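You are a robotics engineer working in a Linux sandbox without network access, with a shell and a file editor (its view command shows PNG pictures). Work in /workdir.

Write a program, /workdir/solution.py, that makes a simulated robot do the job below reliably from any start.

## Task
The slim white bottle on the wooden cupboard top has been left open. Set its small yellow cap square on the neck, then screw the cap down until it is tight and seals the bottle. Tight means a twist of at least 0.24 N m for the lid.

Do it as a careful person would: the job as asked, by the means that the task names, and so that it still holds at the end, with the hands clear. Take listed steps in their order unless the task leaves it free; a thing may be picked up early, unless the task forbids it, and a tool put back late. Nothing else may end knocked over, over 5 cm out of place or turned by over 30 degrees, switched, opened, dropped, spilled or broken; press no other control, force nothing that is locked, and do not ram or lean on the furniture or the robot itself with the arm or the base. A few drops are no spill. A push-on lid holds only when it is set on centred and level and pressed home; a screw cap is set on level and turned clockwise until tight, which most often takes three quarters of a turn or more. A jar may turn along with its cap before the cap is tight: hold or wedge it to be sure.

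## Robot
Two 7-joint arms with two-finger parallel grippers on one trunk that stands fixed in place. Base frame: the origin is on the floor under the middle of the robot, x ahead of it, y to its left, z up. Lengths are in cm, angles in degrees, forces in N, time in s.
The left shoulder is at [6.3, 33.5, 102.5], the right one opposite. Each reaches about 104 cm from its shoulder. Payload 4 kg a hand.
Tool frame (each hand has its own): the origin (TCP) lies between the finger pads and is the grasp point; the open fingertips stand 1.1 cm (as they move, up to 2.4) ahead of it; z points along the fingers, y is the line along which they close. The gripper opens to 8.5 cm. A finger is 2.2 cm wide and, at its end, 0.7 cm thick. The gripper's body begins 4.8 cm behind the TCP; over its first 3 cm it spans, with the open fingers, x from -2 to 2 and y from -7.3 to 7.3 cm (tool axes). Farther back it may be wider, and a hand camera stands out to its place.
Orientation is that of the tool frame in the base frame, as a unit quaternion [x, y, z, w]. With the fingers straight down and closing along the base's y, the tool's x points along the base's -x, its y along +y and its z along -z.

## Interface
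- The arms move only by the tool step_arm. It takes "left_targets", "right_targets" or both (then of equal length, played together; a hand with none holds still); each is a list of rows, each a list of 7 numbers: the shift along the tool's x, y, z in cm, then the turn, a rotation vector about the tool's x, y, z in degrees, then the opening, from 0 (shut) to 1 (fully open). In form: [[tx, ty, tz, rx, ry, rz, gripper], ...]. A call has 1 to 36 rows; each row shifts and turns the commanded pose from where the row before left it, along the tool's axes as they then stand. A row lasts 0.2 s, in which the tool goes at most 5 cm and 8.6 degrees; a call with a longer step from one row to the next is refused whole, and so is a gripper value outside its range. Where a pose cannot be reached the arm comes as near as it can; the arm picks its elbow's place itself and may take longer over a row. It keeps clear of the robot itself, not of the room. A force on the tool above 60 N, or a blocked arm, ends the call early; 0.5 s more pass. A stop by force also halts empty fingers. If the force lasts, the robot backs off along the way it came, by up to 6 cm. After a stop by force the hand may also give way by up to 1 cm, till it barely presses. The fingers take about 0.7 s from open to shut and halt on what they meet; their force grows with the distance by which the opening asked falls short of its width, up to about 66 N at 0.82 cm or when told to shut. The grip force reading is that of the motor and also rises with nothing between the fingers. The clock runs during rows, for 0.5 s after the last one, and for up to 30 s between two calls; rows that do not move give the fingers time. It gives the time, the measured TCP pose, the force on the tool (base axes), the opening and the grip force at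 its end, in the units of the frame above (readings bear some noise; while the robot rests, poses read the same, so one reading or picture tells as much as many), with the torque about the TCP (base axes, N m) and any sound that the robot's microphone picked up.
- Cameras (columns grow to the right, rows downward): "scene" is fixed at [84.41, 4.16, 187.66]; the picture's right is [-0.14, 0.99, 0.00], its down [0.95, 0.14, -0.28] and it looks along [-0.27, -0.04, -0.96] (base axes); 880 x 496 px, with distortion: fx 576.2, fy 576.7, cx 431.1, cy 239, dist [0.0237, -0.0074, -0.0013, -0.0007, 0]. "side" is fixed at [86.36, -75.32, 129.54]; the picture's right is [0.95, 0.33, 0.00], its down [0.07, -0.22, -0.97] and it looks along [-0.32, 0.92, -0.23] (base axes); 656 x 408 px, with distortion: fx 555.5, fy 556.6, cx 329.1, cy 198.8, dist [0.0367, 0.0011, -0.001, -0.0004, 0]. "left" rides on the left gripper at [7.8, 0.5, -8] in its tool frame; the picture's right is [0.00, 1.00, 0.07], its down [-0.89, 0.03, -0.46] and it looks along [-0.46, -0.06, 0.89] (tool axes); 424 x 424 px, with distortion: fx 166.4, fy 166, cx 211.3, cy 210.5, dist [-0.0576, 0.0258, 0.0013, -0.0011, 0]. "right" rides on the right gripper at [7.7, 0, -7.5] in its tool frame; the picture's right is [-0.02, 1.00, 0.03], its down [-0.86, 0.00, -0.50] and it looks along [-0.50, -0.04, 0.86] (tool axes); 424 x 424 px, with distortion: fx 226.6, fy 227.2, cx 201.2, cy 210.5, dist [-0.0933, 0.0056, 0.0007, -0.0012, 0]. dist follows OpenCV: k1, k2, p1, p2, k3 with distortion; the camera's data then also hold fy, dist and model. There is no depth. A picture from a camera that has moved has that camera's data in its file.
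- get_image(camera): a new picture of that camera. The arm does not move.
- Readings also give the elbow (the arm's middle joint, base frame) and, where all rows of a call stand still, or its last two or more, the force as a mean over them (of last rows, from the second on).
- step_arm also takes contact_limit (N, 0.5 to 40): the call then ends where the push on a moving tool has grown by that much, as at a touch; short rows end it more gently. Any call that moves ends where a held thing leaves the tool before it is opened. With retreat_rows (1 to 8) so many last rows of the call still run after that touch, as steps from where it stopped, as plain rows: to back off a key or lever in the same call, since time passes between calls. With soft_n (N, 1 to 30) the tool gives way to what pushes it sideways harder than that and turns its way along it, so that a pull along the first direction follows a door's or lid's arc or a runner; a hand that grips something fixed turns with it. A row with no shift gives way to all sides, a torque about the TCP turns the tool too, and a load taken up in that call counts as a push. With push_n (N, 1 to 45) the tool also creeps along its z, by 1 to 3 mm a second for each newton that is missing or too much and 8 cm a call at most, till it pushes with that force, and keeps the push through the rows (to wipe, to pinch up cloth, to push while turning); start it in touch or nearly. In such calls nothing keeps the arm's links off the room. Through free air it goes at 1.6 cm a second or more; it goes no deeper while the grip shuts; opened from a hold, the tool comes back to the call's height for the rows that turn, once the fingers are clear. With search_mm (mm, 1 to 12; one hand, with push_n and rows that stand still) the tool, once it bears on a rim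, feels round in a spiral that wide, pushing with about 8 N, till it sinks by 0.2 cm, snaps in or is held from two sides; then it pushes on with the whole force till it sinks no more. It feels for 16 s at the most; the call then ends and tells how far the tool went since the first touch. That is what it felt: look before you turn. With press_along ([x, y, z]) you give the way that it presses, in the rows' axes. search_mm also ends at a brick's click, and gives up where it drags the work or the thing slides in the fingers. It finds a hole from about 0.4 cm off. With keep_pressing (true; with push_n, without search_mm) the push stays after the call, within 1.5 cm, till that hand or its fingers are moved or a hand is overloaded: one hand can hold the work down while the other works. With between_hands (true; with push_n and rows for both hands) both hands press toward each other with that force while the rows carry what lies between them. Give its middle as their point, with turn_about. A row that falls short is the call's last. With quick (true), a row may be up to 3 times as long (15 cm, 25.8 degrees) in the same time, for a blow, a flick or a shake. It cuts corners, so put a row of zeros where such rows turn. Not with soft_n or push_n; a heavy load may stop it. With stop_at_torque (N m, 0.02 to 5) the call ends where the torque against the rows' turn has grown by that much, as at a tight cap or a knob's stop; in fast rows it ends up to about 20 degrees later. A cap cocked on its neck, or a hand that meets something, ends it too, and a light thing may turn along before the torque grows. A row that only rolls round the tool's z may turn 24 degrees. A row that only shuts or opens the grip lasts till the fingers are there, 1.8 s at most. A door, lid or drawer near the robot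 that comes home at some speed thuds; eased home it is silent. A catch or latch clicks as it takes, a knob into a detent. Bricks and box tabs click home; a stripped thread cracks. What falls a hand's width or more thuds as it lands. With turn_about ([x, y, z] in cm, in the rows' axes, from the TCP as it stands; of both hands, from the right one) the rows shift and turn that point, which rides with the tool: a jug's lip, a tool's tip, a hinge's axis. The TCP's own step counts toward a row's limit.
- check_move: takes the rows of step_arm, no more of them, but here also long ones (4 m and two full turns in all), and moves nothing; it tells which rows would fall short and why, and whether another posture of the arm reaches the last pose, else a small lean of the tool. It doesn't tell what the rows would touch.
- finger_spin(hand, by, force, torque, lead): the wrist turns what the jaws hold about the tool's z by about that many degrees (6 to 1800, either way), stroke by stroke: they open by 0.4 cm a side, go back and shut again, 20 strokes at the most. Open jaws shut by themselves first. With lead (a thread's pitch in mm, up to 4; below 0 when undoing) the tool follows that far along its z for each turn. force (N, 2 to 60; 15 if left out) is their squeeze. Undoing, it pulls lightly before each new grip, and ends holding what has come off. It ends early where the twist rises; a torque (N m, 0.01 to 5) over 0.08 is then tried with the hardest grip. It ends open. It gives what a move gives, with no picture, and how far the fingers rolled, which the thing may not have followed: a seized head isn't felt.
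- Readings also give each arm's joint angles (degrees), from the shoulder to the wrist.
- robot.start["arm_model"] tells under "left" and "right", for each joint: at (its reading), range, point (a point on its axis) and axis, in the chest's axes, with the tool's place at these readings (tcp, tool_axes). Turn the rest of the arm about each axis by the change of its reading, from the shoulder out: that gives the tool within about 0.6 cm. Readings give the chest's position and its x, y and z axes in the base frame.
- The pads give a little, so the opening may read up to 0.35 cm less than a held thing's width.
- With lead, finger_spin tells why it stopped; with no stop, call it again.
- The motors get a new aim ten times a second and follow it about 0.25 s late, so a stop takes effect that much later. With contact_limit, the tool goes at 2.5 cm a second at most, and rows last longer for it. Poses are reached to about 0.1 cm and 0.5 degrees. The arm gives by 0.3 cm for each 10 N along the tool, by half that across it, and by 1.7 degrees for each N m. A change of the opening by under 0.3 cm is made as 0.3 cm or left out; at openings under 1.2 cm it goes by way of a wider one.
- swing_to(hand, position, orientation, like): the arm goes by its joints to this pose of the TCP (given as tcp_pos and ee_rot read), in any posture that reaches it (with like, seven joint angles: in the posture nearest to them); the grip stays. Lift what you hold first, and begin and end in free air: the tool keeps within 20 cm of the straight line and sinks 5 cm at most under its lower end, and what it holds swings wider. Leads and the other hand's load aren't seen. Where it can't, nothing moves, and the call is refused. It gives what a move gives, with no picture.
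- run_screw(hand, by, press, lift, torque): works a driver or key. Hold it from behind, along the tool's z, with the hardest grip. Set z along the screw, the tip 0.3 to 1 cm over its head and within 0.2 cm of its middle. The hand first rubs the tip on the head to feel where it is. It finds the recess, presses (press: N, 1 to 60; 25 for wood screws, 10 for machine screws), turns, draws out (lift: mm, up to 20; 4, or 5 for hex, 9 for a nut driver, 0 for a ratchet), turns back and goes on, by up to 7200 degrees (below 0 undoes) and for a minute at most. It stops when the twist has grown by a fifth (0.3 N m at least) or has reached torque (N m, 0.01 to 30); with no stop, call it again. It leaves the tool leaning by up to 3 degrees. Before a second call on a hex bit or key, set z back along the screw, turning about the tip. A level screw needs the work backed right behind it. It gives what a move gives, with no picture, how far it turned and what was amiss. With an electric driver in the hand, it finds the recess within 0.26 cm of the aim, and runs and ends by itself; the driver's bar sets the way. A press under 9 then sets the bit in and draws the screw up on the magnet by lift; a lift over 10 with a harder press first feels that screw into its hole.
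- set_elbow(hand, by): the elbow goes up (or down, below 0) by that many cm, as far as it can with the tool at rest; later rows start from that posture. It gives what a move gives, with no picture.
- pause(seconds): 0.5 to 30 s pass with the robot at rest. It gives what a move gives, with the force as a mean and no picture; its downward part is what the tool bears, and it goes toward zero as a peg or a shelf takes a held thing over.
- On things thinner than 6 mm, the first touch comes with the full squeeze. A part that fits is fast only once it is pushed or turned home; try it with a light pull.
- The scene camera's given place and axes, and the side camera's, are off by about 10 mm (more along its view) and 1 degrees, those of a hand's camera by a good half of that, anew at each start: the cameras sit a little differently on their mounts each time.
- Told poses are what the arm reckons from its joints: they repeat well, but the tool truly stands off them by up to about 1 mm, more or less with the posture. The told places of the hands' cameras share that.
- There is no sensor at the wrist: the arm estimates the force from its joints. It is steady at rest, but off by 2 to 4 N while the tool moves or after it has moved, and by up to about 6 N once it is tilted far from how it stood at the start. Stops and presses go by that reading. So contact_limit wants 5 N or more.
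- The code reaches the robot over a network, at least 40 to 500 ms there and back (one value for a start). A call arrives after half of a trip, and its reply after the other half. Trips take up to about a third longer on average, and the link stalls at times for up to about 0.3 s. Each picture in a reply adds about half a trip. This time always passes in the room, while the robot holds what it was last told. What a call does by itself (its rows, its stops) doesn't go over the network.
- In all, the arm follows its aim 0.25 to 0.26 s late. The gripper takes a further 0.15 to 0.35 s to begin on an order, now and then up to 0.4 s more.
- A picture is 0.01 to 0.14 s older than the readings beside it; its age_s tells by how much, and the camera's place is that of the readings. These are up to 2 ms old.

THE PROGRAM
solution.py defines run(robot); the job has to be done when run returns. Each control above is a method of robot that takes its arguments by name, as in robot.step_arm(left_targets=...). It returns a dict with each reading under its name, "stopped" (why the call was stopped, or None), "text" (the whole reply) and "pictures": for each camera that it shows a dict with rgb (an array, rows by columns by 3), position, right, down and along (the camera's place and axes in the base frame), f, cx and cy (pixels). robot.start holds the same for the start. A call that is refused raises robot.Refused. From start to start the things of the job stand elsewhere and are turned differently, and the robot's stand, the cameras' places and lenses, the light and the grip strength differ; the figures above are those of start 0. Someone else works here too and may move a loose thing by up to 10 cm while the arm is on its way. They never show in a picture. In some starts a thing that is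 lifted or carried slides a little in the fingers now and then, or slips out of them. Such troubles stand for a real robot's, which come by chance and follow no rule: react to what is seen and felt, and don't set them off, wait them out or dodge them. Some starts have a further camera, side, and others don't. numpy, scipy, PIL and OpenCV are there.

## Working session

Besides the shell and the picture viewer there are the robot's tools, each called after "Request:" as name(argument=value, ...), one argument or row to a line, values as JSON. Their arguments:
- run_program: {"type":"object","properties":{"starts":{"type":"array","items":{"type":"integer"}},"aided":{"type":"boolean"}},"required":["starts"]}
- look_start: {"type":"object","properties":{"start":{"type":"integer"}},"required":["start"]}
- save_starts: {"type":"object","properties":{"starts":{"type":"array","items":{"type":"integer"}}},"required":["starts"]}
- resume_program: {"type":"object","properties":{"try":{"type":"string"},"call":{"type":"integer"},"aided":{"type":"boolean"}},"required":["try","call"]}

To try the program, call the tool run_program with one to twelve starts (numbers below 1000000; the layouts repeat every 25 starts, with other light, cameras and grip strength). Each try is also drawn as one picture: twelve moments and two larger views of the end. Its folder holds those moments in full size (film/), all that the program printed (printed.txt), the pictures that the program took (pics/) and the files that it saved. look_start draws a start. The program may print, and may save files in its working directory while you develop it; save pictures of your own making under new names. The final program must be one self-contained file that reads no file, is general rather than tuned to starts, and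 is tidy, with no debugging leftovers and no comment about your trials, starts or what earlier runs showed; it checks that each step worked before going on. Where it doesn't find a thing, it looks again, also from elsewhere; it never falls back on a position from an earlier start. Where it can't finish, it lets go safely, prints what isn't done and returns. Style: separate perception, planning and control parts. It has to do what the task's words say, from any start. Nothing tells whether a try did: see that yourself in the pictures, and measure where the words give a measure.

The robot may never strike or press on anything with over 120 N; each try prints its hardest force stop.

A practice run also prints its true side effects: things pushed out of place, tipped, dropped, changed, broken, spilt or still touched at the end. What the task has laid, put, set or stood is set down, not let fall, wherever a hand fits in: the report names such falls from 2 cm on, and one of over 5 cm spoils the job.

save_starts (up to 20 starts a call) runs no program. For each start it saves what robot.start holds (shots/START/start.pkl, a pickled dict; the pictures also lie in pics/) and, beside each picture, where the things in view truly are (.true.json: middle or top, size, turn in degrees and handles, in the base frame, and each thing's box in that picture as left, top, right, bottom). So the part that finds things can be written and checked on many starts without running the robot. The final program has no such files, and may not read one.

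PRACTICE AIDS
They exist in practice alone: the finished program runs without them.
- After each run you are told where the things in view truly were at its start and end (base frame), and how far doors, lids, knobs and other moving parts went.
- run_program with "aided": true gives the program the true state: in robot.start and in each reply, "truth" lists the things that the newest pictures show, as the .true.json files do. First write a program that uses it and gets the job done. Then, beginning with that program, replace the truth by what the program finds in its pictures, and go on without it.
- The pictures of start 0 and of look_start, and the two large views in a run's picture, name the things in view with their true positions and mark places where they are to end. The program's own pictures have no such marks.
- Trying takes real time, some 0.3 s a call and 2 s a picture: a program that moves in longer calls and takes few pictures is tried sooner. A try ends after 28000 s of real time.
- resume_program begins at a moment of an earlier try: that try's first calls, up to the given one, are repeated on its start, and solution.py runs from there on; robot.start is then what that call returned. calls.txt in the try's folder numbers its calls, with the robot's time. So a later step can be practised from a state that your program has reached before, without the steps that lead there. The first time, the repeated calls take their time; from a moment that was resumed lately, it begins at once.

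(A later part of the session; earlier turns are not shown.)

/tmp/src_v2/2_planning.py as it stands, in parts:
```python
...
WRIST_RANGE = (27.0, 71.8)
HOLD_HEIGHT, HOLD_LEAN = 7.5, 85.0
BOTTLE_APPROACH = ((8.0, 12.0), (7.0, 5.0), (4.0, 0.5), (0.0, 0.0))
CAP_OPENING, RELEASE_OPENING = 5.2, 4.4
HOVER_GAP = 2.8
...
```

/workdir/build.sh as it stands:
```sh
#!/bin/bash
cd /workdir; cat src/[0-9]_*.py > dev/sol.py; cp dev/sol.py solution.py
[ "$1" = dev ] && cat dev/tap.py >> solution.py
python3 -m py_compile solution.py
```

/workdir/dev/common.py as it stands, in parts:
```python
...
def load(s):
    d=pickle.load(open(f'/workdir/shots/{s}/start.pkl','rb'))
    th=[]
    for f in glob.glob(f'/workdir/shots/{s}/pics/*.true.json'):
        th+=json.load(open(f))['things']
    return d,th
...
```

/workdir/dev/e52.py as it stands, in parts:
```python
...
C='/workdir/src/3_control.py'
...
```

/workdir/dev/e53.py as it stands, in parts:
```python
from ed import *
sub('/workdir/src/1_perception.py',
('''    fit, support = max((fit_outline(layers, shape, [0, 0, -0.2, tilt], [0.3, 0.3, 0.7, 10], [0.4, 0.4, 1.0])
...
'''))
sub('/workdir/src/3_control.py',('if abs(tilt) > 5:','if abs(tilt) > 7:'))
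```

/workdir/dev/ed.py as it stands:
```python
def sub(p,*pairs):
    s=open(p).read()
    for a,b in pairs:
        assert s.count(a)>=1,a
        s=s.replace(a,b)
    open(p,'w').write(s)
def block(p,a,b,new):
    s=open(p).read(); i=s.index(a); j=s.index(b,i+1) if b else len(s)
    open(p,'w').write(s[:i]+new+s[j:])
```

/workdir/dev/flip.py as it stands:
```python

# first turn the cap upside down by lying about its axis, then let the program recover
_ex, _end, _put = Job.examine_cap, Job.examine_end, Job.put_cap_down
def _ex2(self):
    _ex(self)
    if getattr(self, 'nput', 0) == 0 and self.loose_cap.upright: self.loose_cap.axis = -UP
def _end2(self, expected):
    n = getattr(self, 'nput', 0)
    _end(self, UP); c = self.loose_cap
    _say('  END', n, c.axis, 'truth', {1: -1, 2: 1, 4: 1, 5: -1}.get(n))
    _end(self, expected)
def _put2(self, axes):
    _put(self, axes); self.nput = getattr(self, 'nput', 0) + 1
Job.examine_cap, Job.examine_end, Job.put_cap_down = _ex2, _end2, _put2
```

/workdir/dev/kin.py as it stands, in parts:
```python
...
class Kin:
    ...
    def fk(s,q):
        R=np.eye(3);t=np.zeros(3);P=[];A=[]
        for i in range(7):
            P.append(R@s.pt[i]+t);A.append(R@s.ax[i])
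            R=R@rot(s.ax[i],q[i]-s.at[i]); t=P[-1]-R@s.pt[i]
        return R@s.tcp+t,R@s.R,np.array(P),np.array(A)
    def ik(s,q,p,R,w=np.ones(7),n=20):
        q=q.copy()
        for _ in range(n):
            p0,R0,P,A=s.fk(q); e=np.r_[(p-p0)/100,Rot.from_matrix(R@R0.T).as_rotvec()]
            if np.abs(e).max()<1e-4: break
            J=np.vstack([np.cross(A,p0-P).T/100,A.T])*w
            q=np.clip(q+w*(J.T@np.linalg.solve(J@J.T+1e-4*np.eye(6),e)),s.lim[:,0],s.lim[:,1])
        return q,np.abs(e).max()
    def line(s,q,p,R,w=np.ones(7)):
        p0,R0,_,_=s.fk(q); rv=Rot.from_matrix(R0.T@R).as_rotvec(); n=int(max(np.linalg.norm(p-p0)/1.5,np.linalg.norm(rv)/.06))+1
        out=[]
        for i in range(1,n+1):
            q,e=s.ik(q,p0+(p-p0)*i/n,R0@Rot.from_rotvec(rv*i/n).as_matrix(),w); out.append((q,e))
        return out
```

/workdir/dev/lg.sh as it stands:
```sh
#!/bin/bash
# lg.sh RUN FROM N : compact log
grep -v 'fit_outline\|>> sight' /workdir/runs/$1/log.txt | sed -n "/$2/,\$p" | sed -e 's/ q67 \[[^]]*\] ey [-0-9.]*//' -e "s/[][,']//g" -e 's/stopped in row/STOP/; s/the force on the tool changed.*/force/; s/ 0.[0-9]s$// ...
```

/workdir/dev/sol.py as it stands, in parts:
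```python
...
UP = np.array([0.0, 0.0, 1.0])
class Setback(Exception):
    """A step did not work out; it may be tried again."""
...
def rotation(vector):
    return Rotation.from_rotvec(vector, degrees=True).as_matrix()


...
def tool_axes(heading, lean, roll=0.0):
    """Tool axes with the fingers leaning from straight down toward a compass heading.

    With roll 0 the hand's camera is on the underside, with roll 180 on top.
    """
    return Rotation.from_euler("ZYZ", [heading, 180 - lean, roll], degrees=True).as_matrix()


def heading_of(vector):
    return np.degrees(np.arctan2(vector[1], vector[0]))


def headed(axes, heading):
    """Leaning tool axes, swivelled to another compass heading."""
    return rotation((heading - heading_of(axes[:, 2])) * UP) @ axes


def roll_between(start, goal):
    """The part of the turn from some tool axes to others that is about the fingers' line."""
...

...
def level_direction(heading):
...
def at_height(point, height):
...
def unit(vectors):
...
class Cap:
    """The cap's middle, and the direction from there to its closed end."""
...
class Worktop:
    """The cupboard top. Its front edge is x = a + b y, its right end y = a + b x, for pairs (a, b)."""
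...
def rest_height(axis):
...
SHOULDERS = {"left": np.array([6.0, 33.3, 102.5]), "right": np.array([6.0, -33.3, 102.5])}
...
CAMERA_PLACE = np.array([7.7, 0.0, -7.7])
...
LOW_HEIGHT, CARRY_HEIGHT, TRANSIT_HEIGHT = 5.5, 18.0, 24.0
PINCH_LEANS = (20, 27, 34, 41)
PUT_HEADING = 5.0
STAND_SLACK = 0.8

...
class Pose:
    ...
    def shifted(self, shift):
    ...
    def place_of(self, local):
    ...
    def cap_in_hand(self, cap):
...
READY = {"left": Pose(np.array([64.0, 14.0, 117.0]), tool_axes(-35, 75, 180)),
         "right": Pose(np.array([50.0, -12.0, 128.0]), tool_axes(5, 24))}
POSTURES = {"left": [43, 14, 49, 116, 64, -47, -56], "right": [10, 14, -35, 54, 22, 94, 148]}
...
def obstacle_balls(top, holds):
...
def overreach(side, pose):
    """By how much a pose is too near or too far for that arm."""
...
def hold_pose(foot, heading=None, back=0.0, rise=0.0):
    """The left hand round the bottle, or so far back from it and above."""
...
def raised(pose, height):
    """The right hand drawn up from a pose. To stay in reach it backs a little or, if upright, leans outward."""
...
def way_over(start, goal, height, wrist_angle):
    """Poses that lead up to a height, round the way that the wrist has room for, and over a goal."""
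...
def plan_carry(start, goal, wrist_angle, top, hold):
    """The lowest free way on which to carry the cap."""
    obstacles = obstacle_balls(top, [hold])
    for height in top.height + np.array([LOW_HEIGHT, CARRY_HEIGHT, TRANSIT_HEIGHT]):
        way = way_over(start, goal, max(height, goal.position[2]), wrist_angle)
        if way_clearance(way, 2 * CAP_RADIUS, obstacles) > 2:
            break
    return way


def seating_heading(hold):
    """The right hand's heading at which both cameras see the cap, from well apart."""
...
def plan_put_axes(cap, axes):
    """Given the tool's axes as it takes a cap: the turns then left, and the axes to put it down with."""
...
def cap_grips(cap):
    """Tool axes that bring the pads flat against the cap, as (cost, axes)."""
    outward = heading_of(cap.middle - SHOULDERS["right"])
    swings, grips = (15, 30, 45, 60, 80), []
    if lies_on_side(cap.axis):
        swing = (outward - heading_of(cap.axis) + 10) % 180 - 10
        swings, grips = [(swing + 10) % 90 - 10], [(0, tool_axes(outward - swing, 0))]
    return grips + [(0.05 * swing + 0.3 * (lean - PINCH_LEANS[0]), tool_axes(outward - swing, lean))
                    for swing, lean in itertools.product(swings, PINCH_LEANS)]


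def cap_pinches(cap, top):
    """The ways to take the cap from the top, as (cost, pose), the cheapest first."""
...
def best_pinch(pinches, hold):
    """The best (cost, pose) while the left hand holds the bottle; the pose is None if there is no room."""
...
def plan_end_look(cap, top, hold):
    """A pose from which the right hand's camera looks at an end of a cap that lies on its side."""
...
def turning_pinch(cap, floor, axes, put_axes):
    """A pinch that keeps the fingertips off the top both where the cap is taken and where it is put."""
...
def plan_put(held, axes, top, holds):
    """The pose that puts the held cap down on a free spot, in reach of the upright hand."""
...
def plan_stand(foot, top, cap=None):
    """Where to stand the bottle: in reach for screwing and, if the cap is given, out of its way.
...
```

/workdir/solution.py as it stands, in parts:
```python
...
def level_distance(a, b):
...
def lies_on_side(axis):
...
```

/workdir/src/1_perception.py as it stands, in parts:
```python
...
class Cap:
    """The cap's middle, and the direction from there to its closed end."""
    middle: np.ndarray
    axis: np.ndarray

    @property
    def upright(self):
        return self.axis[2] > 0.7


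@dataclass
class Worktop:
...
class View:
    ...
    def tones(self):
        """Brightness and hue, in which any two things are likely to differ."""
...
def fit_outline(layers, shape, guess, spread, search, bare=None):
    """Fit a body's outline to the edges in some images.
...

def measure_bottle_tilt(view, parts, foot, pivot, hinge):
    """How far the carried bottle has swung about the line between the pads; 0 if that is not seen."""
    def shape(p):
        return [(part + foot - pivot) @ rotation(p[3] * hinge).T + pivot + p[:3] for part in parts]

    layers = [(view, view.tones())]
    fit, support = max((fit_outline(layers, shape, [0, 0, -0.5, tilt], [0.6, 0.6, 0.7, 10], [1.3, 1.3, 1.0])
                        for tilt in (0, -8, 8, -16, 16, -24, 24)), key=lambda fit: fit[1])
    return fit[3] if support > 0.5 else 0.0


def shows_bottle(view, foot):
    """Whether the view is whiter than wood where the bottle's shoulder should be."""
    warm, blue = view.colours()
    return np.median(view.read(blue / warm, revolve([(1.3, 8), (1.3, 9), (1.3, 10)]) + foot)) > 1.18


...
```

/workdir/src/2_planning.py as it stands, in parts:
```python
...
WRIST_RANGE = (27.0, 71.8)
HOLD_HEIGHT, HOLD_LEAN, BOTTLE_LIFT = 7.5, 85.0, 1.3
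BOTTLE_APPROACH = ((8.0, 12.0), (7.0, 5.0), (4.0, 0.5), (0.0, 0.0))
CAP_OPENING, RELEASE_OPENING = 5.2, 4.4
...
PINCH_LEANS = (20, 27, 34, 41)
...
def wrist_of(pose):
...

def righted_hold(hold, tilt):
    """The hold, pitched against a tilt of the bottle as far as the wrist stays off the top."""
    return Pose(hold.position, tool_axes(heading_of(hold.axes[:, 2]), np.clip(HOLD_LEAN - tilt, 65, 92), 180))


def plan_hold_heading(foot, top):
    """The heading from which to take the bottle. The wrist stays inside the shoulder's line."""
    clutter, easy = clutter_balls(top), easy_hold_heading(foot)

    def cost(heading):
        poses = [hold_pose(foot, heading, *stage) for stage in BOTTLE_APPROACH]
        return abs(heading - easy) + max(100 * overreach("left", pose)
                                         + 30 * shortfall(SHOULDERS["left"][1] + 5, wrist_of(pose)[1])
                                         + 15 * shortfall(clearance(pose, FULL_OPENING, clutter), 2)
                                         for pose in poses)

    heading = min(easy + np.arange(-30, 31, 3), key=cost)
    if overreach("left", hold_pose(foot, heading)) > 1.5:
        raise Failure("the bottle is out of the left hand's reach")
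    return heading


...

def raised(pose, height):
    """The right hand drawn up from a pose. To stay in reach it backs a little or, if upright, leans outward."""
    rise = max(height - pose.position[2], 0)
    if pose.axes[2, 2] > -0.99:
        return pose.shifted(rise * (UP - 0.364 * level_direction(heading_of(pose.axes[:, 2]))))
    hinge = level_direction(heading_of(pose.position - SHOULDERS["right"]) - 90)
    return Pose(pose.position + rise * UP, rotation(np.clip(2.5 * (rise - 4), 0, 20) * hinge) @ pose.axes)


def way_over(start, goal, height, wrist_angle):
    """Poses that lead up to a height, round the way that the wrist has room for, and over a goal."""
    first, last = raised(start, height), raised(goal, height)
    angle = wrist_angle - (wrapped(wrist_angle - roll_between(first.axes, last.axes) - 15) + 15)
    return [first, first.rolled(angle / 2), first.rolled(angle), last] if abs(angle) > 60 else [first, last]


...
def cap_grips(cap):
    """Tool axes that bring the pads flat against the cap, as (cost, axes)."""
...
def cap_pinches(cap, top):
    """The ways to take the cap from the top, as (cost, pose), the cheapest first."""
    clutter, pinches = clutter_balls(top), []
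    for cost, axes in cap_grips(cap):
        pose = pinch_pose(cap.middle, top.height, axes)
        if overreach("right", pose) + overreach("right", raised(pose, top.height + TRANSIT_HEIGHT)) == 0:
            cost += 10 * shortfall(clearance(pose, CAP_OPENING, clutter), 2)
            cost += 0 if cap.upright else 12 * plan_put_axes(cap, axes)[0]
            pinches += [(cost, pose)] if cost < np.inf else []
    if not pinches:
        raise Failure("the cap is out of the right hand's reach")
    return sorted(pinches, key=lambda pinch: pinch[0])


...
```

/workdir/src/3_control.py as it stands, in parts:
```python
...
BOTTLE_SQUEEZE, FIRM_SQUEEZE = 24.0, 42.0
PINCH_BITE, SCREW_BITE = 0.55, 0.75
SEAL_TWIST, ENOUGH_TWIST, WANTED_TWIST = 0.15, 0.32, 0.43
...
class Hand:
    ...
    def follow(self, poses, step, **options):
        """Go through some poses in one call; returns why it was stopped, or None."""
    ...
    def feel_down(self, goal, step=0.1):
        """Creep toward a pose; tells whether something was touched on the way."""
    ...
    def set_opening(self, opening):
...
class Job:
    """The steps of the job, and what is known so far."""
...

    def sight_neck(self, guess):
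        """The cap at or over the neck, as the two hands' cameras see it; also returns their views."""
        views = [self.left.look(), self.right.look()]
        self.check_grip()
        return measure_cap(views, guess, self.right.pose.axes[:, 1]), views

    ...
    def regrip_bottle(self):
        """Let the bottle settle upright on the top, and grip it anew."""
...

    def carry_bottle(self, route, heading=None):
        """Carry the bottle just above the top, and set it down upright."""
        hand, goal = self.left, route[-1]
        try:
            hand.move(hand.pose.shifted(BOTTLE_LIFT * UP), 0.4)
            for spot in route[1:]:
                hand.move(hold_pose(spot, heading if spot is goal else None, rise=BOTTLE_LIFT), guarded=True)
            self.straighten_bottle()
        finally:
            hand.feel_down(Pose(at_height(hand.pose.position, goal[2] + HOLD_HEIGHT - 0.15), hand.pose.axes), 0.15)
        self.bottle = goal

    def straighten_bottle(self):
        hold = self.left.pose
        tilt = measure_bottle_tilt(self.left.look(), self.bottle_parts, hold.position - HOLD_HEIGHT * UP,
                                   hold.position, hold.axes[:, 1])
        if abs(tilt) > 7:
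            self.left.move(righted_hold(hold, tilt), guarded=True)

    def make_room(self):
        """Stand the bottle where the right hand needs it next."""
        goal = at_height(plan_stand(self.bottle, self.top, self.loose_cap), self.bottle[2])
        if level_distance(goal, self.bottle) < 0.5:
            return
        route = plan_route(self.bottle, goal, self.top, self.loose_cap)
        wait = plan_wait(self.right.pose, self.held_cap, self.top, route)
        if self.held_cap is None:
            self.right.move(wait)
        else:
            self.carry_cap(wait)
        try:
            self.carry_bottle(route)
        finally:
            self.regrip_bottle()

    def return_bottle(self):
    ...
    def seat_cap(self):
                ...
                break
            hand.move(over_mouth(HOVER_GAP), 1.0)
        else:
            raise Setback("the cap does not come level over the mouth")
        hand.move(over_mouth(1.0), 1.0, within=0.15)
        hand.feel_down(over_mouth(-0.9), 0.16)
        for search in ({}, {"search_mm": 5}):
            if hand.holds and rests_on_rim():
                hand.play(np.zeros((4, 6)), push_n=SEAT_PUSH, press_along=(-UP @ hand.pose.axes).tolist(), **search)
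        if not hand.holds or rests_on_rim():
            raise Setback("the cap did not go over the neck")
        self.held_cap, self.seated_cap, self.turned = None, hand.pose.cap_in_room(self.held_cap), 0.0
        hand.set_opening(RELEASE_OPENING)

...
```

```bash
cd /workdir/dev && cp sol.py sol_old.py && cat > e54.py <<'EOF'
from ed import *
P='/workdir/src/2_planning.py'
sub(P,
('PINCH_LEANS = (20, 27, 34, 41)\n','PINCH_LEANS = (20, 27, 34, 41)\nLEAST_SWING = 8.0  # how far the right hand stays turned clockwise from its arm\'s line, for the wrist\'s sake\n'),
('''        swing = (outward - heading_of(cap.axis) + 10) % 180 - 10
        swings, grips = [(swing + 10) % 90 - 10], [(0, tool_axes(outward - swing, 0))]
''','''        excess = outward - heading_of(cap.axis) - LEAST_SWING
        swings, grips = [LEAST_SWING + excess % 90], [(0, tool_axes(outward - LEAST_SWING - excess % 180, 0))]
'''),
('''    obstacles = obstacle_balls(top, [hold])

    def cost(pose):
        sight = unit(pose.place_of(CAMERA_PLACE) - cap.middle)
        return (abs(abs(sight @ cap.axis) - 0.7) + overreach("right", pose)
''','''    obstacles, straight = obstacle_balls(top, [hold]), tool_axes(heading_of(cap.middle - SHOULDERS["right"]), 0)

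    def cost(pose):
        sight = unit(pose.place_of(CAMERA_PLACE) - cap.middle)
        strains_wrist = -75 < roll_between(straight, pose.axes) < LEAST_SWING
        return (abs(abs(sight @ cap.axis) - 0.7) + overreach("right", pose) + strains_wrist
'''))
EOF
python3 e54.py && ../build.sh dev && cat > sim4.py <<'EOF'
import sys,importlib,pickle,collections
from kin import *; from common import load
S=importlib.import_module(sys.argv[1]); globals().update({k:v for k,v in vars(S).items() if not k.startswith('__')})
np.set_printoptions(precision=0,suppress=True,linewidth=200)
K=Kin(load(0)[0],'right')
top=Worktop(91.,np.array([50.,0]),np.array([-28.,0]),np.zeros((0,3)))
class Arm:
    def __init__(s): s.q=K.ik(np.radians(POSTURES['right']),READY['right'].position,READY['right'].axes)[0]; s.top7=0
    pose=property(lambda s:Pose(*K.fk(s.q)[:2])); w=property(lambda s:np.degrees(s.q[6]))
    def move(s,tag,goal,via=()):
        for p in [*via,goal]:
            L=K.line(s.q,p.position,p.axes); s.q=L[-1][0]; s.top7=max(s.top7,max(abs(np.degrees(q[6])) for q,_ in L))
            lim=[np.flatnonzero((q<=K.lim[:,0]+1e-6)|(q>=K.lim[:,1]-1e-6))+1 for q,_ in L]
        if L[-1][1]>6e-3 or len(lim[-1]): raise Setback(f'{tag} {lim[-1]}')
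    def reach(s,tag,goal): s.move(tag,goal,way_over(s.pose,goal,top.height+TRANSIT_HEIGHT,s.w))
rng=np.random.default_rng(0); C=collections.Counter()
for n in range(int(sys.argv[2])):
    kind=rng.choice(['side','side','down','up']); ax={'side':level_direction(rng.uniform(0,360)),'down':-UP,'up':UP}[kind]
    cap=Cap(np.array([rng.uniform(52,82),rng.uniform(-28,10),91+rest_height(ax)]),ax); A=Arm()
    try:
        hold=hold_pose(plan_stand(np.array([63.,-8,91]),top,cap))
        pinch=best_pinch(cap_pinches(cap,top),hold)[1]
        A.reach('examine',raised(pinch,91+CARRY_HEIGHT))
        if kind=='side':
            look=plan_end_look(cap,top,hold); A.reach('end',look)
            if abs(unit(look.place_of(CAMERA_PLACE)-cap.middle)@ax)<.45: C['poor look']+=1
        put=pinch.axes if cap.upright else plan_put_axes(cap,pinch.axes)[1]
        p=turning_pinch(cap,91,pinch.axes,put); A.reach('take',raised(p,103)); A.move('pinch',p)
        held=p.cap_in_hand(cap)
        if cap.upright:
            foot=plan_stand(at_height(hold.position,91),top); hold=hold_pose(foot); axes=headed(p.axes,seating_heading(hold))
            g=Pose(foot+16.2*UP-axes@held.middle,axes)
        else: g=plan_put(held,put,top,[hold])
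        A.move('put',g,plan_carry(A.pose,g.shifted(1.4*UP),A.w,top,hold))
        A.reach('ready',READY['right']); C['ok']+=1
    except (Setback,Failure) as e:
        C[str(e)]+=1
        if len(sys.argv)>3: print(kind,cap.middle,round(heading_of(ax)),e,np.degrees(A.q))
print(C)
EOF
export OMP_NUM_THREADS=1 OPENBLAS_NUM_THREADS=1; (timeout 550 python3 sim4.py sol_old 200 > /tmp/a.txt &  timeout 550 python3 sim4.py sol 200 v > /tmp/b.txt; wait); cat /tmp/a.txt /tmp/b.txt
```

```text
Counter({'ok': 182, "the cap is out of the right hand's reach": 15, 'examine [7]': 2, 'end [7]': 1})
side [82.  9. 92.] 138 the cap is out of the right hand's reach [ 10.  14. -35.  54.  22.  94. 148.]
side [74.  7. 92.] 41 the cap is out of the right hand's reach [ 10.  14. -35.  54.  22.  94. 148.]
side [ 77. -22.  92.] -146 the cap is out of the right hand's reach [ 10.  14. -35.  54.  22.  94. 148.]
side [81.  7. 92.] -120 the cap is out of the right hand's reach [ 10.  14. -35.  54.  22.  94. 148.]
side [79. -7. 92.] 142 the cap is out of the right hand's reach [ 10.  14. -35.  54.  22.  94. 148.]
side [67.  0. 92.] 26 the cap is out of the right hand's reach [ 10.  14. -35.  54.  22.  94. 148.]
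side [64.  5. 92.] 32 the cap is out of the right hand's reach [ 10.  14. -35.  54.  22.  94. 148.]
side [75.  7. 92.] -31 the cap is out of the right hand's reach [ 10.  14. -35.  54.  22.  94. 148.]
side [ 76. -24.  92.] -177 the cap is out of the right hand's reach [ 10.  14. -35.  54.  22.  94. 148.]
side [81.  4. 92.] -64 the cap is out of the right hand's reach [ 10.  14. -35.  54.  22.  94. 148.]
side [77.  6. 92.] -114 the cap is out of the right hand's reach [ 10.  14. -35.  54.  22.  94. 148.]
side [66.  3. 92.] 141 the cap is out of the right hand's reach [ 10.  14. -35.  54.  22.  94. 148.]
side [73.  9. 92.] -15 the cap is out of the right hand's reach [ 10.  14. -35.  54.  22.  94. 148.]
side [71. -6. 92.] 139 the cap is out of the right hand's reach [ 10.  14. -35.  54.  22.  94. 148.]
side [68. -5. 92.] 109 the cap is out of the right hand's reach [ 10.  14. -35.  54.  22.  94. 148.]
side [81. -5. 92.] -37 the cap is out of the right hand's reach [ 10.  14. -35.  54.  22.  94. 148.]
side [ 80. -12.  92.] 101 the cap is out of the right hand's reach [ 10.  14. -35.  54.  22.  94. 148.]
side [70. -3. 92.] 139 the cap is out of the right hand's reach [ 10.  14. -35.  54.  22.  94. 148.]
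side [ 80. -10.  92.] 116 the cap is out of the right hand's reach [ 10.  14. -35.  54.  22.  94. 148.]
side [66.  1. 92.] -38 the cap is out of the right hand's reach [ 10.  14. -35.  54.  22.  94. 148.]
side [ 76. -21.  92.] -143 the cap is out of the right hand's reach [ 10.  14. -35.  54.  22.  94. 148.]
side [79. -9. 92.] -50 the cap is out of the right hand's reach [ 10.  14. -35.  54.  22.  94. 148.]
Counter({'ok': 178, "the cap is out of the right hand's reach": 22, 'poor look': 1})
```

```bash
cd /workdir/dev && cat > e55.py <<'EOF'
from ed import *
P='/workdir/src/2_planning.py'
block(P,'def raised(pose, height):','def way_over(','''def lifted(pose, rise):
    """The right hand drawn up from a pose. To stay in reach it backs a little or, if upright, leans outward."""
    if pose.axes[2, 2] > -0.99:
        return pose.shifted(rise * (UP - 0.364 * level_direction(heading_of(pose.axes[:, 2]))))
    hinge = level_direction(heading_of(pose.position - SHOULDERS["right"]) - 90)
    return Pose(pose.position + rise * UP, rotation(np.clip(2.5 * (rise - 4), 0, 20) * hinge) @ pose.axes)


def raised(pose, height):
    """The right hand lifted to a height and, where that is out of reach, drawn toward its shoulder."""
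    rise = max(height - pose.position[2], 0)
    pose = lifted(pose, rise)
    inward = level_direction(heading_of(SHOULDERS["right"] - wrist_of(pose)))
    return pose.shifted(min(1.3 * overreach("right", pose), 0.6 * rise) * inward)


''')
sub(P,
('''        if overreach("right", pose) + overreach("right", raised(pose, top.height + TRANSIT_HEIGHT)) == 0:
''','''        if overreach("right", pose) == 0:
            cost += 30 * (overreach("right", lifted(pose, top.height + TRANSIT_HEIGHT - pose.position[2])) > 0)
'''),
('LEAST_SWING = 8.0','LEAST_SWING = 3.0'))
EOF
python3 e55.py && ../build.sh dev; export OMP_NUM_THREADS=1 OPENBLAS_NUM_THREADS=1; timeout 550 python3 sim4.py sol 400 v | cut -c1-110
```

```text
side [82.  9. 92.] 138 the cap is out of the right hand's reach [ 10.  14. -35.  54.  22.  94. 148.]
side [74.  7. 92.] 41 the cap is out of the right hand's reach [ 10.  14. -35.  54.  22.  94. 148.]
side [81.  7. 92.] -120 the cap is out of the right hand's reach [ 10.  14. -35.  54.  22.  94. 148.]
side [67.  0. 92.] 26 the cap is out of the right hand's reach [ 10.  14. -35.  54.  22.  94. 148.]
side [64.  5. 92.] 32 the cap is out of the right hand's reach [ 10.  14. -35.  54.  22.  94. 148.]
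side [75.  7. 92.] -31 the cap is out of the right hand's reach [ 10.  14. -35.  54.  22.  94. 148.]
side [81.  4. 92.] -64 the cap is out of the right hand's reach [ 10.  14. -35.  54.  22.  94. 148.]
side [77.  6. 92.] -114 the cap is out of the right hand's reach [ 10.  14. -35.  54.  22.  94. 148.]
side [81. -5. 92.] -37 the cap is out of the right hand's reach [ 10.  14. -35.  54.  22.  94. 148.]
side [ 80. -10.  92.] 116 the cap is out of the right hand's reach [ 10.  14. -35.  54.  22.  94. 148.]
side [79. -9. 92.] -50 the cap is out of the right hand's reach [ 10.  14. -35.  54.  22.  94. 148.]
side [ 79. -19.  92.] -65 the cap is out of the right hand's reach [ 10.  14. -35.  54.  22.  94. 148.]
side [ 76. -11.  92.] -158 the cap is out of the right hand's reach [ 10.  14. -35.  54.  22.  94. 148.]
side [ 77. -11.  92.] 123 the cap is out of the right hand's reach [ 10.  14. -35.  54.  22.  94. 148.]
side [71.  4. 92.] 30 the cap is out of the right hand's reach [ 10.  14. -35.  54.  22.  94. 148.]
side [70.  8. 92.] 121 the cap is out of the right hand's reach [ 10.  14. -35.  54.  22.  94. 148.]
side [81.  2. 92.] -157 the cap is out of the right hand's reach [ 10.  14. -35.  54.  22.  94. 148.]
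side [74.  8. 92.] 140 the cap is out of the right hand's reach [ 10.  14. -35.  54.  22.  94. 148.]
side [77.  9. 92.] -26 the cap is out of the right hand's reach [ 10.  14. -35.  54.  22.  94. 148.]
Counter({'ok': 381, "the cap is out of the right hand's reach": 19, 'poor look': 3})
```

```bash
cd /workdir/dev && cat > e56.py <<'EOF'
from ed import *
P='/workdir/src/2_planning.py'
block(P,'def cap_grips(cap):','def cap_pinches(','''def cap_grips(cap):
    """Tool axes that bring the pads flat, or nearly flat, against the cap, as (cost, axes).

    For its wrist's sake the hand is always swung clockwise from the line of its arm.
    """
    outward = heading_of(cap.middle - SHOULDERS["right"])
    swings, grips = (15, 30, 45, 60, 80), []
    if lies_on_side(cap.axis):
        excess = outward - heading_of(cap.axis) - LEAST_SWING
        swings = [LEAST_SWING + max((excess + MOST_SKEW) % 90 - MOST_SKEW, 0)]
        grips = [(0, tool_axes(outward - LEAST_SWING - excess % 180, 0))]
    return grips + [(0.05 * swing + 0.3 * (lean - PINCH_LEANS[0]), tool_axes(outward - swing, lean))
                    for swing, lean in itertools.product(swings, PINCH_LEANS)]


''')
block(P,'LEAST_SWING = 3.0','PUT_HEADING =','LEAST_SWING, MOST_SKEW = 3.0, 13.0\n')
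EOF
python3 e56.py && ../build.sh dev; export OMP_NUM_THREADS=1 OPENBLAS_NUM_THREADS=1; timeout 550 python3 sim4.py sol 400 v | cut -c1-70 | tail -14; cd ..; cat dev/flip.py >> solution.py
```

```text
side [82.  9. 92.] 138 the cap is out of the right hand's reach [ 10. 
side [74.  7. 92.] 41 the cap is out of the right hand's reach [ 10.  
side [81.  7. 92.] -120 the cap is out of the right hand's reach [ 10.
side [75.  7. 92.] -31 the cap is out of the right hand's reach [ 10. 
side [77.  6. 92.] -114 the cap is out of the right hand's reach [ 10.
side [81. -5. 92.] -37 the cap is out of the right hand's reach [ 10. 
side [79. -9. 92.] -50 the cap is out of the right hand's reach [ 10. 
side [ 79. -19.  92.] -65 the cap is out of the right hand's reach [ 1
side [ 77. -11.  92.] 123 the cap is out of the right hand's reach [ 1
side [74.  8. 92.] 140 the cap is out of the right hand's reach [ 10. 
side [77.  9. 92.] -26 the cap is out of the right hand's reach [ 10. 
Counter({'ok': 389, "the cap is out of the right hand's reach": 11, 'p
```

Request:
run_program(
  starts=[63,35,126,129,113,107],
  aided=true,
)

```text
start 63: the program ran to its end; ended at 119 s after 77 calls; force stops 0; side effects: nail remover tipped; spilled 68 ml or g; nail remover was pushed out of place; something was spilt; picture: runs/049_start63/film.png
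truly, at the start (base frame, cm): micellar water bottle middle [92.3, 4.5, 97.9], turned 141.0 degrees; teaspoon middle [61.1, -27.3, 92.0], turned 174.0 degrees; lid middle [67.9, -0.4, 92.2], turned 129.0 degrees; mug middle [65.8, -36.6, 96.0], turned -107.0 degrees
truly, at the end (base frame, cm): micellar water bottle middle [51.7, 9.3, 93.7], turned 37.0 degrees; lid middle [67.9, -0.4, 92.2], turned 129.0 degrees; scent diffuser mist key middle [78.4, 34.1, 95.0], slid to -0.0 (shut 0.0, open 0.2); scent diffuser lid middle [86.6, 37.1, 104.1], turned to -0.0 degrees (shut 0.0, open 80.0); teaspoon middle [61.1, -27.3, 92.0], turned 174.0 degrees; mug middle [65.8, -36.6, 96.0], turned -107.0 degrees; scent diffuser middle [84.8, 37.1, 96.5], turned -90.0 degrees; lid middle [102.6, 14.4, 98.7], turned -120.0 degrees; lid middle [103.3, 21.0, 98.7], turned -59.0 degrees; oil dropper bottle middle [102.6, 14.4, 95.3], turned -120.0 degrees; camomile box middle [97.4, 18.8, 146.3], turned -93.0 degrees
truly, parts that move: scent diffuser mist key slides from 0 (shut) to 2 (open) mm: -0 at the start, -0 to -0 on the way, -0 at the end; scent diffuser lid turns from 0 (shut) to 80 (open) degrees: -0 at the start, -0 to -0 on the way, -0 at the end
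Trying again: the bottle was not found
Trying again: the bottle was not found
Not done: the cap is not on the bottle (the bottle was not found).

start 35: the program ran to its end; ended at 400 s after 208 calls; force stops 0; side effects: none; picture: runs/049_start35/film.png
truly, at the start (base frame, cm): micellar water bottle middle [77.8, 10.6, 97.4], turned -45.0 degrees; teaspoon middle [56.9, -28.3, 91.4], turned -162.0 degrees; lid middle [71.1, -1.5, 91.6], turned 41.0 degrees; mug middle [67.2, -40.6, 95.5], turned -151.0 degrees
truly, at the end (base frame, cm): micellar water bottle middle [77.4, 10.8, 97.4], turned -47.0 degrees; lid middle [77.4, 10.8, 103.5], turned 161.0 degrees; lid middle [87.2, 19.2, 98.2], turned -139.0 degrees; lid middle [88.1, 12.5, 98.2], turned -117.0 degrees; oil dropper bottle middle [87.2, 19.2, 94.7], turned -139.0 degrees; oil dropper bottle middle [88.1, 12.5, 94.7], turned -117.0 degrees; scent diffuser mist key middle [84.3, 33.0, 94.4], slid to -0.0 (shut 0.0, open 0.2); scent diffuser lid middle [92.6, 35.5, 103.5], turned to -0.0 degrees (shut 0.0, open 80.0); teaspoon middle [56.9, -28.3, 91.4], turned -162.0 degrees; scent diffuser middle [90.9, 35.6, 95.9], turned -94.0 degrees
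truly, parts that move: scent diffuser mist key slides from 0 (shut) to 2 (open) mm: -0 at the start, -0 to -0 on the way, -0 at the end; scent diffuser lid turns from 0 (shut) to 80 (open) degrees: -0 at the start, -0 to -0 on the way, -0 at the end; kettle lid turns from 0 (shut) to 82 (open) degrees: -0 at the start, -0 to -0 on the way, -0 at the end
Trying again: a held thing left the fingers
Trying again: a held thing left the fingers
The cap is tight: 0.51 N m after 273 degrees.
Done: the bottle stands closed in its place.

start 126: the program ran to its end; ended at 652 s after 304 calls; force stops 0; side effects: none; picture: runs/049_start126/film.png
truly, at the start (base frame, cm): micellar water bottle middle [60.0, 2.9, 97.8], turned 115.0 degrees; teaspoon middle [69.5, -26.4, 91.8], turned 162.0 degrees; mug middle [64.4, -42.0, 95.9], turned -63.0 degrees; lid middle [71.6, -1.7, 92.0], turned 58.0 degrees
truly, at the end (base frame, cm): micellar water bottle middle [59.9, 3.1, 97.8], turned 115.0 degrees; lid middle [59.9, 3.1, 103.9], turned 139.0 degrees; lid middle [86.5, 16.7, 98.6], turned -57.0 degrees; lid middle [87.3, 23.2, 98.6], turned -123.0 degrees; oil dropper bottle middle [86.5, 16.7, 95.1], turned -57.0 degrees; oil dropper bottle middle [87.3, 23.2, 95.1], turned -123.0 degrees; scent diffuser mist key middle [81.6, 35.9, 94.8], slid to -0.0 (shut 0.0, open 0.2); scent diffuser lid middle [89.5, 39.5, 103.9], turned to -0.0 degrees (shut 0.0, open 80.0); scent diffuser middle [87.8, 39.3, 96.3], turned -86.0 degrees; teaspoon middle [69.5, -26.4, 91.8], turned 162.0 degrees
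truly, parts that move: scent diffuser mist key slides from 0 (shut) to 2 (open) mm: -0 at the start, -0 to -0 on the way, -0 at the end; scent diffuser lid turns from 0 (shut) to 80 (open) degrees: -0 at the start, -0 to -0 on the way, -0 at the end
The cap is tight: 0.56 N m after 274 degrees.
Done: the bottle stands closed in its place.

start 129: the program ran to its end; ended at 538 s after 304 calls; force stops 0; side effects: none; picture: runs/049_start129/film.png
truly, at the start (base frame, cm): micellar water bottle middle [71.8, -2.4, 98.2], turned -174.0 degrees; lid middle [70.1, -9.2, 92.5], turned 43.0 degrees; mug middle [64.3, -42.1, 96.3], turned -53.0 degrees
truly, at the end (base frame, cm): micellar water bottle middle [71.8, -2.4, 98.2], turned -179.0 degrees; lid middle [71.8, -2.4, 104.3], turned 64.0 degrees; lid middle [90.1, 17.7, 99.0], turned -31.0 degrees; lid middle [91.1, 10.9, 99.0], turned -113.0 degrees; scent diffuser mist key middle [83.1, 30.7, 95.3], slid to -0.0 (shut 0.0, open 0.2); oil dropper bottle middle [90.1, 17.7, 95.6], turned -31.0 degrees; oil dropper bottle middle [91.1, 10.9, 95.6], turned -113.0 degrees; scent diffuser lid middle [91.2, 33.9, 104.4], turned to -0.0 degrees (shut 0.0, open 80.0); scent diffuser middle [89.4, 33.9, 96.8], turned -89.0 degrees; teaspoon middle [71.3, -28.8, 92.3], turned -178.0 degrees
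truly, parts that move: scent diffuser mist key slides from 0 (shut) to 2 (open) mm: -0 at the start, -0 to -0 on the way, -0 at the end; scent diffuser lid turns from 0 (shut) to 80 (open) degrees: -0 at the start, -0 to -0 on the way, -0 at the end
Trying again: a held thing left the fingers
Trying again: a held thing left the fingers
The cap is tight: 0.59 N m after 276 degrees.
Done: the bottle stands closed in its place.

start 113: the program ran to its end; ended at 464 s after 238 calls; force stops 0; side effects: none; picture: runs/049_start113/film.png
truly, at the start (base frame, cm): micellar water bottle middle [92.3, 4.5, 97.9], turned 141.0 degrees; teaspoon middle [61.1, -27.3, 92.0], turned 174.0 degrees; lid middle [67.9, -0.4, 92.2], turned 129.0 degrees; mug middle [65.8, -36.6, 96.0], turned -107.0 degrees; scent diffuser mist key middle [78.4, 34.1, 95.0], slid to -0.0 (shut 0.0, open 0.2)
truly, at the end (base frame, cm): micellar water bottle middle [91.7, 4.7, 97.9], turned 139.0 degrees; lid middle [91.7, 4.7, 104.0], turned -145.0 degrees; scent diffuser mist key middle [78.4, 34.1, 95.0], slid to -0.0 (shut 0.0, open 0.2); scent diffuser lid middle [86.6, 37.1, 104.1], turned to -0.0 degrees (shut 0.0, open 80.0); scent diffuser middle [84.8, 37.1, 96.5], turned -90.0 degrees; teaspoon middle [61.1, -27.3, 92.0], turned 174.0 degrees; lid middle [102.6, 14.4, 98.7], turned -120.0 degrees; mug middle [65.8, -36.6, 96.0], turned -107.0 degrees; lid middle [103.3, 21.0, 98.7], turned -59.0 degrees; oil dropper bottle middle [102.6, 14.4, 95.3], turned -120.0 degrees; camomile box middle [97.4, 18.8, 146.3], turned -93.0 degrees
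truly, parts that move: scent diffuser mist key slides from 0 (shut) to 2 (open) mm: -0 at the start, -0 to -0 on the way, -0 at the end; scent diffuser lid turns from 0 (shut) to 80 (open) degrees: -0 at the start, -0 to -0 on the way, -0 at the end
Trying again: a held thing left the fingers
Trying again: a held thing left the fingers
The cap is tight: 0.58 N m after 272 degrees.
Done: the bottle stands closed in its place.

start 107: the program ran to its end; ended at 595 s after 285 calls; force stops 0; side effects: none; picture: runs/049_start107/film.png
truly, at the start (base frame, cm): micellar water bottle middle [86.0, -21.0, 96.9], turned 83.0 degrees; teaspoon middle [62.1, -42.7, 91.0], turned -179.0 degrees
truly, at the end (base frame, cm): micellar water bottle middle [85.6, -20.6, 96.9], turned 93.0 degrees; scent diffuser mist key middle [86.2, 17.4, 94.0], slid to -0.0 (shut 0.0, open 0.2); scent diffuser lid middle [94.7, 19.7, 103.1], turned to -0.0 degrees (shut 0.0, open 80.0); scent diffuser middle [92.9, 19.8, 95.5], turned -95.0 degrees; lid middle [85.6, -20.6, 103.0], turned 97.0 degrees
truly, parts that move: scent diffuser mist key slides from 0 (shut) to 2 (open) mm: -0 at the start, -0 to -0 on the way, -0 at the end; scent diffuser lid turns from 0 (shut) to 80 (open) degrees: -0 at the start, -0 to -0 on the way, -0 at the end
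Trying again: a held thing left the fingers
Trying again: a held thing left the fingers
The cap is tight: 0.54 N m after 274 degrees.
Done: the bottle stands closed in its place.
```

```bash
cd /workdir && dev/lg.sh 049_start63 '>> make_room' 30; grep -n 'fit_outline' runs/049_start63/log.txt | sed -n 8,20p; for r in runs/049*; do echo $r; grep -A9 '>> straighten' $r/log.txt | grep -v fit_outline | grep -o "'mic', [^)]*)\|tilt [-0-9.]*" | sed "s/'mic', //" | paste - - | awk '{if ($5+0>3) print}'; done
```

```text
>> make_room
  = plan_stand 54.    6.   91.24
  = plan_route (92.3   4.73 91.24 64.    6.   91.24 54.    6.   91.24)
  = plan_wait Pose( 50.   -11.95 128.05 hd 6 lean 24)
 #29 R 41.8 50.01 -11.96 128.03 F -0.2 -0.9 0.5 w 5.24 0.1
>> carry_bottle
 #30 L 43.4 92.25 4.71 99.99 F 0.1 -0.3 -5.1 w 4.48 30.6
 #31 L 55.4 64.0 5.96 100.07 F -0.5 0.7 -3.2 w 4.48 31.9
 #32 L 60.2 54.02 6.1 100.13 F -0.6 -0.2 -3.2 w 4.44 31.2
>> straighten_bottle
 #33 shot 13 left (mic 54.4 5.3 97.9 113.0 29) (lid 67.9 -0.4 92.2 129.0 0)
  = measure_bottle_tilt 27.48
 #34 L 62.5 54.1 5.99 100.45 F 1.3 -2.2 2.1 w 4.48 31.5
 #35 L 63.8 54.1 6.08 100.46 F 0.0 0.3 -2.1 w 4.48 31.2 STOP 4  force
>> regrip_bottle
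>> release_bottle
 #36 L 65.4 54.05 6.14 100.51 F -0.9 0.3 0.7 w 8.52 0.1
 #37 shot 14 left (mic 54.2 6.2 98.0 114.0 28) (lid 67.9 -0.4 92.2 129.0 0)
  = fit_bottle None
  ! sight_bottle Setback(the bottle is not where it was)
  ! release_bottle Setback(the bottle is not where it was)
>> withdraw
 #38 L 66.6 54.05 6.14 100.51 F -0.9 0.2 0.6 w 8.52 0.1
 #39 L 68.2 51.48 9.15 100.48 F -0.8 -0.1 -2.2 w 8.52 0.0
 #40 L 69.9 49.53 11.46 103.73 F 0.4 -0.5 -1.7 w 8.52 0.1
 #41 L 72.3 48.93 12.37 110.82 F -0.8 -0.9 -2.4 w 8.52 0.1
 #42 L 74.3 64.04 13.99 116.82 F -1.2 -0.8 -1.8 w 8.52 0.1
>> take_bottle
>> seek_bottle
77:  = fit_outline ([-0.25  0.43 -1.69 15.55] 0.37) 0.1s
78:  = fit_outline ([-0.24  0.91 -1.37 -3.69] 0.32) 0.1s
79:  = fit_outline ([-1.12  0.84 -0.66 16.59] 0.50) 0.1s
80:  = fit_outline ([ -0.3    1.01  -1.55 -12.07] 0.32) 0.1s
81:  = fit_outline ([-0.22  0.09 -0.81 26.45] 0.53) 0.1s
82:  = fit_outline ([ -0.18   0.96  -1.65 -11.97] 0.35) 0.1s
83:  = fit_outline ([ 0.32 -0.34 -1.38 27.48] 0.75) 0.1s
92:  = fit_outline ([53.85  6.95 91.19] 0.42) 0.1s
runs/049_start107
[67.2, 12.7, 97.1], 96.0, 9)	tilt 6.45
[61.0, -3.0, 97.2], 81.0, 7)	tilt 7.24
runs/049_start113
[58.0, 0.9, 98.1], 113.0, 8)	tilt 8.79
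[58.7, 13.2, 98.1], 124.0, 17)	tilt 16.99
runs/049_start126
[63.0, 8.9, 97.9], 122.0, 7)	tilt 6.14
[63.9, 13.0, 98.2], 126.0, 9)	tilt 9.01
[57.9, 1.1, 97.9], 113.0, 8)	tilt 8.78
[64.1, 13.0, 98.0], 125.0, 10)	tilt 11.55
[60.1, 2.9, 98.0], 115.0, 9)	tilt 9.77
runs/049_start129
[57.8, 1.2, 99.3], 174.0, 4)	tilt 1.71
[64.1, 13.0, 98.7], -174.0, 6)	tilt 5.84
[57.5, 1.6, 99.2], 173.0, 4)	tilt -4.19
runs/049_start35
[58.7, 0.3, 98.4], -67.0, 4)	tilt -3.46
runs/049_start63
[54.4, 5.3, 97.9], 113.0, 29)	tilt 27.48
```

View /workdir/runs/049_start63/film.png

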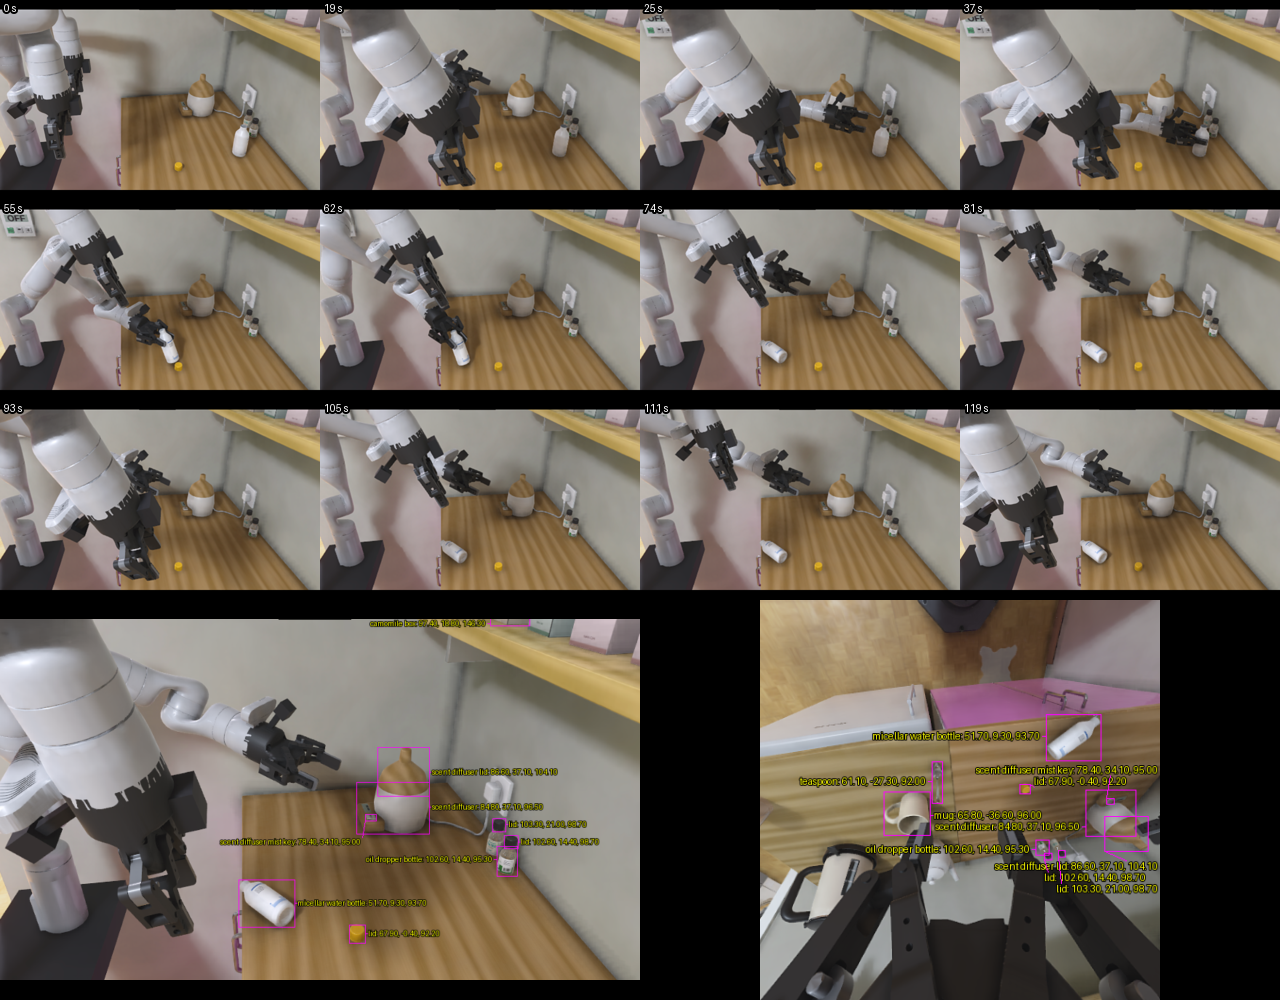

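```bash
cd /workdir/dev && cat > e57.py <<'EOF'
from ed import *
P='/workdir/src/2_planning.py'; C='/workdir/src/3_control.py'; V='/workdir/src/1_perception.py'
block(V,'def measure_bottle_tilt(','def shows_bottle(','''def measure_bottle_slide(view, parts, foot, pivot, hinge):
    """How far the held bottle has swung about the line between the pads, and sunk; zeros if that is not seen."""
    def shape(p):
        return [(part + foot - pivot) @ rotation(p[3] * hinge).T + pivot + p[:3] for part in parts]

    layers = [(view, view.tones())]
    fit, support = max((fit_outline(layers, shape, [0, 0, -0.5, tilt], [0.6, 0.6, 0.7, 10], [1.3, 1.3, 1.0])
                        for tilt in range(-32, 33, 8)), key=lambda fit: fit[1])
    return (fit[3], -fit[2]) if support > 0.5 else (0.0, 0.0)


''')
block(P,'def righted_hold(','def plan_hold_heading(','''def righted_hold(hold, tilt, sag):
    """The hold, drawn over the foot of a bottle that leans in it."""
    return hold.shifted((HOLD_HEIGHT + sag) * np.radians(tilt) * level_direction(heading_of(hold.axes[:, 2])))


def carrying_holds(route, heading):
    """Holds just above the top along a route, a short way apart; the last one has the heading given."""
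    spots = [spot for start, goal in zip(route, route[1:])
             for spot in np.linspace(start, goal, int(level_distance(start, goal) / CARRY_STRIDE) + 2)[1:]]
    return [hold_pose(spot, heading if spot is spots[-1] else None, rise=BOTTLE_LIFT) for spot in spots]


''')
sub(P,('HOLD_HEIGHT, HOLD_LEAN, BOTTLE_LIFT = 7.5, 85.0, 1.3\n','HOLD_HEIGHT, HOLD_LEAN = 7.5, 85.0\nBOTTLE_LIFT, CARRY_STRIDE = 1.3, 10.0\n'))
block(C,'    def carry_bottle(','    def make_room(','''    def carry_bottle(self, route, heading=None):
        """Carry the bottle along a route. Wherever it slides in the fingers, set it down and grip it anew."""
        holds = carrying_holds(route, heading)
        for _ in range(10):
            try:
                holds = self.advance_bottle(holds)
            finally:
                self.stand_bottle()
            if level_distance(self.left.pose.position, route[-1]) < 1:
                return
            self.regrip_bottle()
        raise Setback("the bottle keeps sliding in the fingers")

    def advance_bottle(self, holds):
        """Lift the bottle and go from hold to hold until it is seen to slide; returns the holds to go on with."""
        self.left.move(self.left.pose.shifted(BOTTLE_LIFT * UP), 0.4)
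        self.left.move(holds[0], guarded=True)
        for index, hold in enumerate(holds[1:], 1):
            tilt, sag = self.sight_held_bottle()
            if abs(tilt) > MOST_TILT or sag > BOTTLE_LIFT - 0.5:
                return holds[index:]
            self.left.move(hold, guarded=True)
        return holds[-1:]

    def stand_bottle(self):
        """Set the bottle down. While it leans, keep its foot pressed on the top and draw the grip over it."""
        hand = self.left
        hand.feel_down(Pose(at_height(hand.pose.position, self.bottle[2] + HOLD_HEIGHT - 0.15), hand.pose.axes), 0.15)
        for push in PIN_PUSHES:
            tilt, sag = self.sight_held_bottle()
            if abs(tilt) < MOST_TILT or not hand.holds:
                return
            hand.follow([righted_hold(hand.pose, tilt, sag)], 0.25, push_n=push, press_along=hand.downward)

''')
sub(C,('''    def sight_neck(self, guess):''','''    def sight_held_bottle(self):
        hold = self.left.pose
        return measure_bottle_slide(self.left.look(), self.bottle_parts, hold.position - HOLD_HEIGHT * UP,
                                    hold.position, hold.axes[:, 1])

    def sight_neck(self, guess):'''),
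('''    @property
    def wrist_angle(self):''','''    @property
    def downward(self):
        return (-UP @ self.pose.axes).tolist()

    @property
    def wrist_angle(self):'''),
('press_along=(-UP @ hand.pose.axes).tolist()','press_along=hand.downward'),
('PINCH_BITE, SCREW_BITE =','MOST_TILT, PIN_PUSHES = 7.0, (10.0, 10.0, 15.0, 20.0, 25.0)\nPINCH_BITE, SCREW_BITE ='))
EOF
python3 e57.py && ../build.sh dev && cat > lean.py <<'EOF'


# emulate a bottle that sank in the fingers and was dragged into a lean
_adv = Job.advance_bottle
def _adv2(self, holds):
    r = _adv(self, holds); h = self.left
    key = self.seated_cap is not None; done = self.__dict__.setdefault('leaned', {})
    n = done.get(key, 0); done[key] = n + 1
    if n < 2:
        o = h.opening
        h.move(h.pose.shifted(-1.25 * UP), 0.4); h.set_opening(5.4); h.move(h.pose.shifted(1.3 * UP), 0.4); h.set_opening(o)
        t = [-29, 29][n]
        h.follow([righted_hold(h.pose, -t, 1.3)], 0.25, push_n=10, press_along=h.downward)
        print('TEST lean', t)
    return r
Job.advance_bottle = _adv2
EOF
cat lean.py >> ../solution.py; cat > tl.sh <<'EOF'
#!/bin/bash
# true tilt : measured (tilt sag), S marks looks while standing it
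for r in /workdir/runs/$1*; do echo -n "${r##*/} "; awk '/>> stand_bottle/{printf " S"} />> advance_bottle/{printf " |"} />> sight_held/{h=1} h&&/shot/{t="?"; if(match($0,/.mic., \[[^]]*\], [-0-9.]*, [0-9]*/)){n=split(substr($0,RSTART,RLENGTH),a," "); t=a[n]}; h=0} /= measure_bottle_slide/{gsub(/[()]/,""); printf " %s:%.0f/%.1f",t,$3,$4} END{print ""}' $r/log.txt; done
EOF
chmod +x tl.sh
```

```text
(no output)
```

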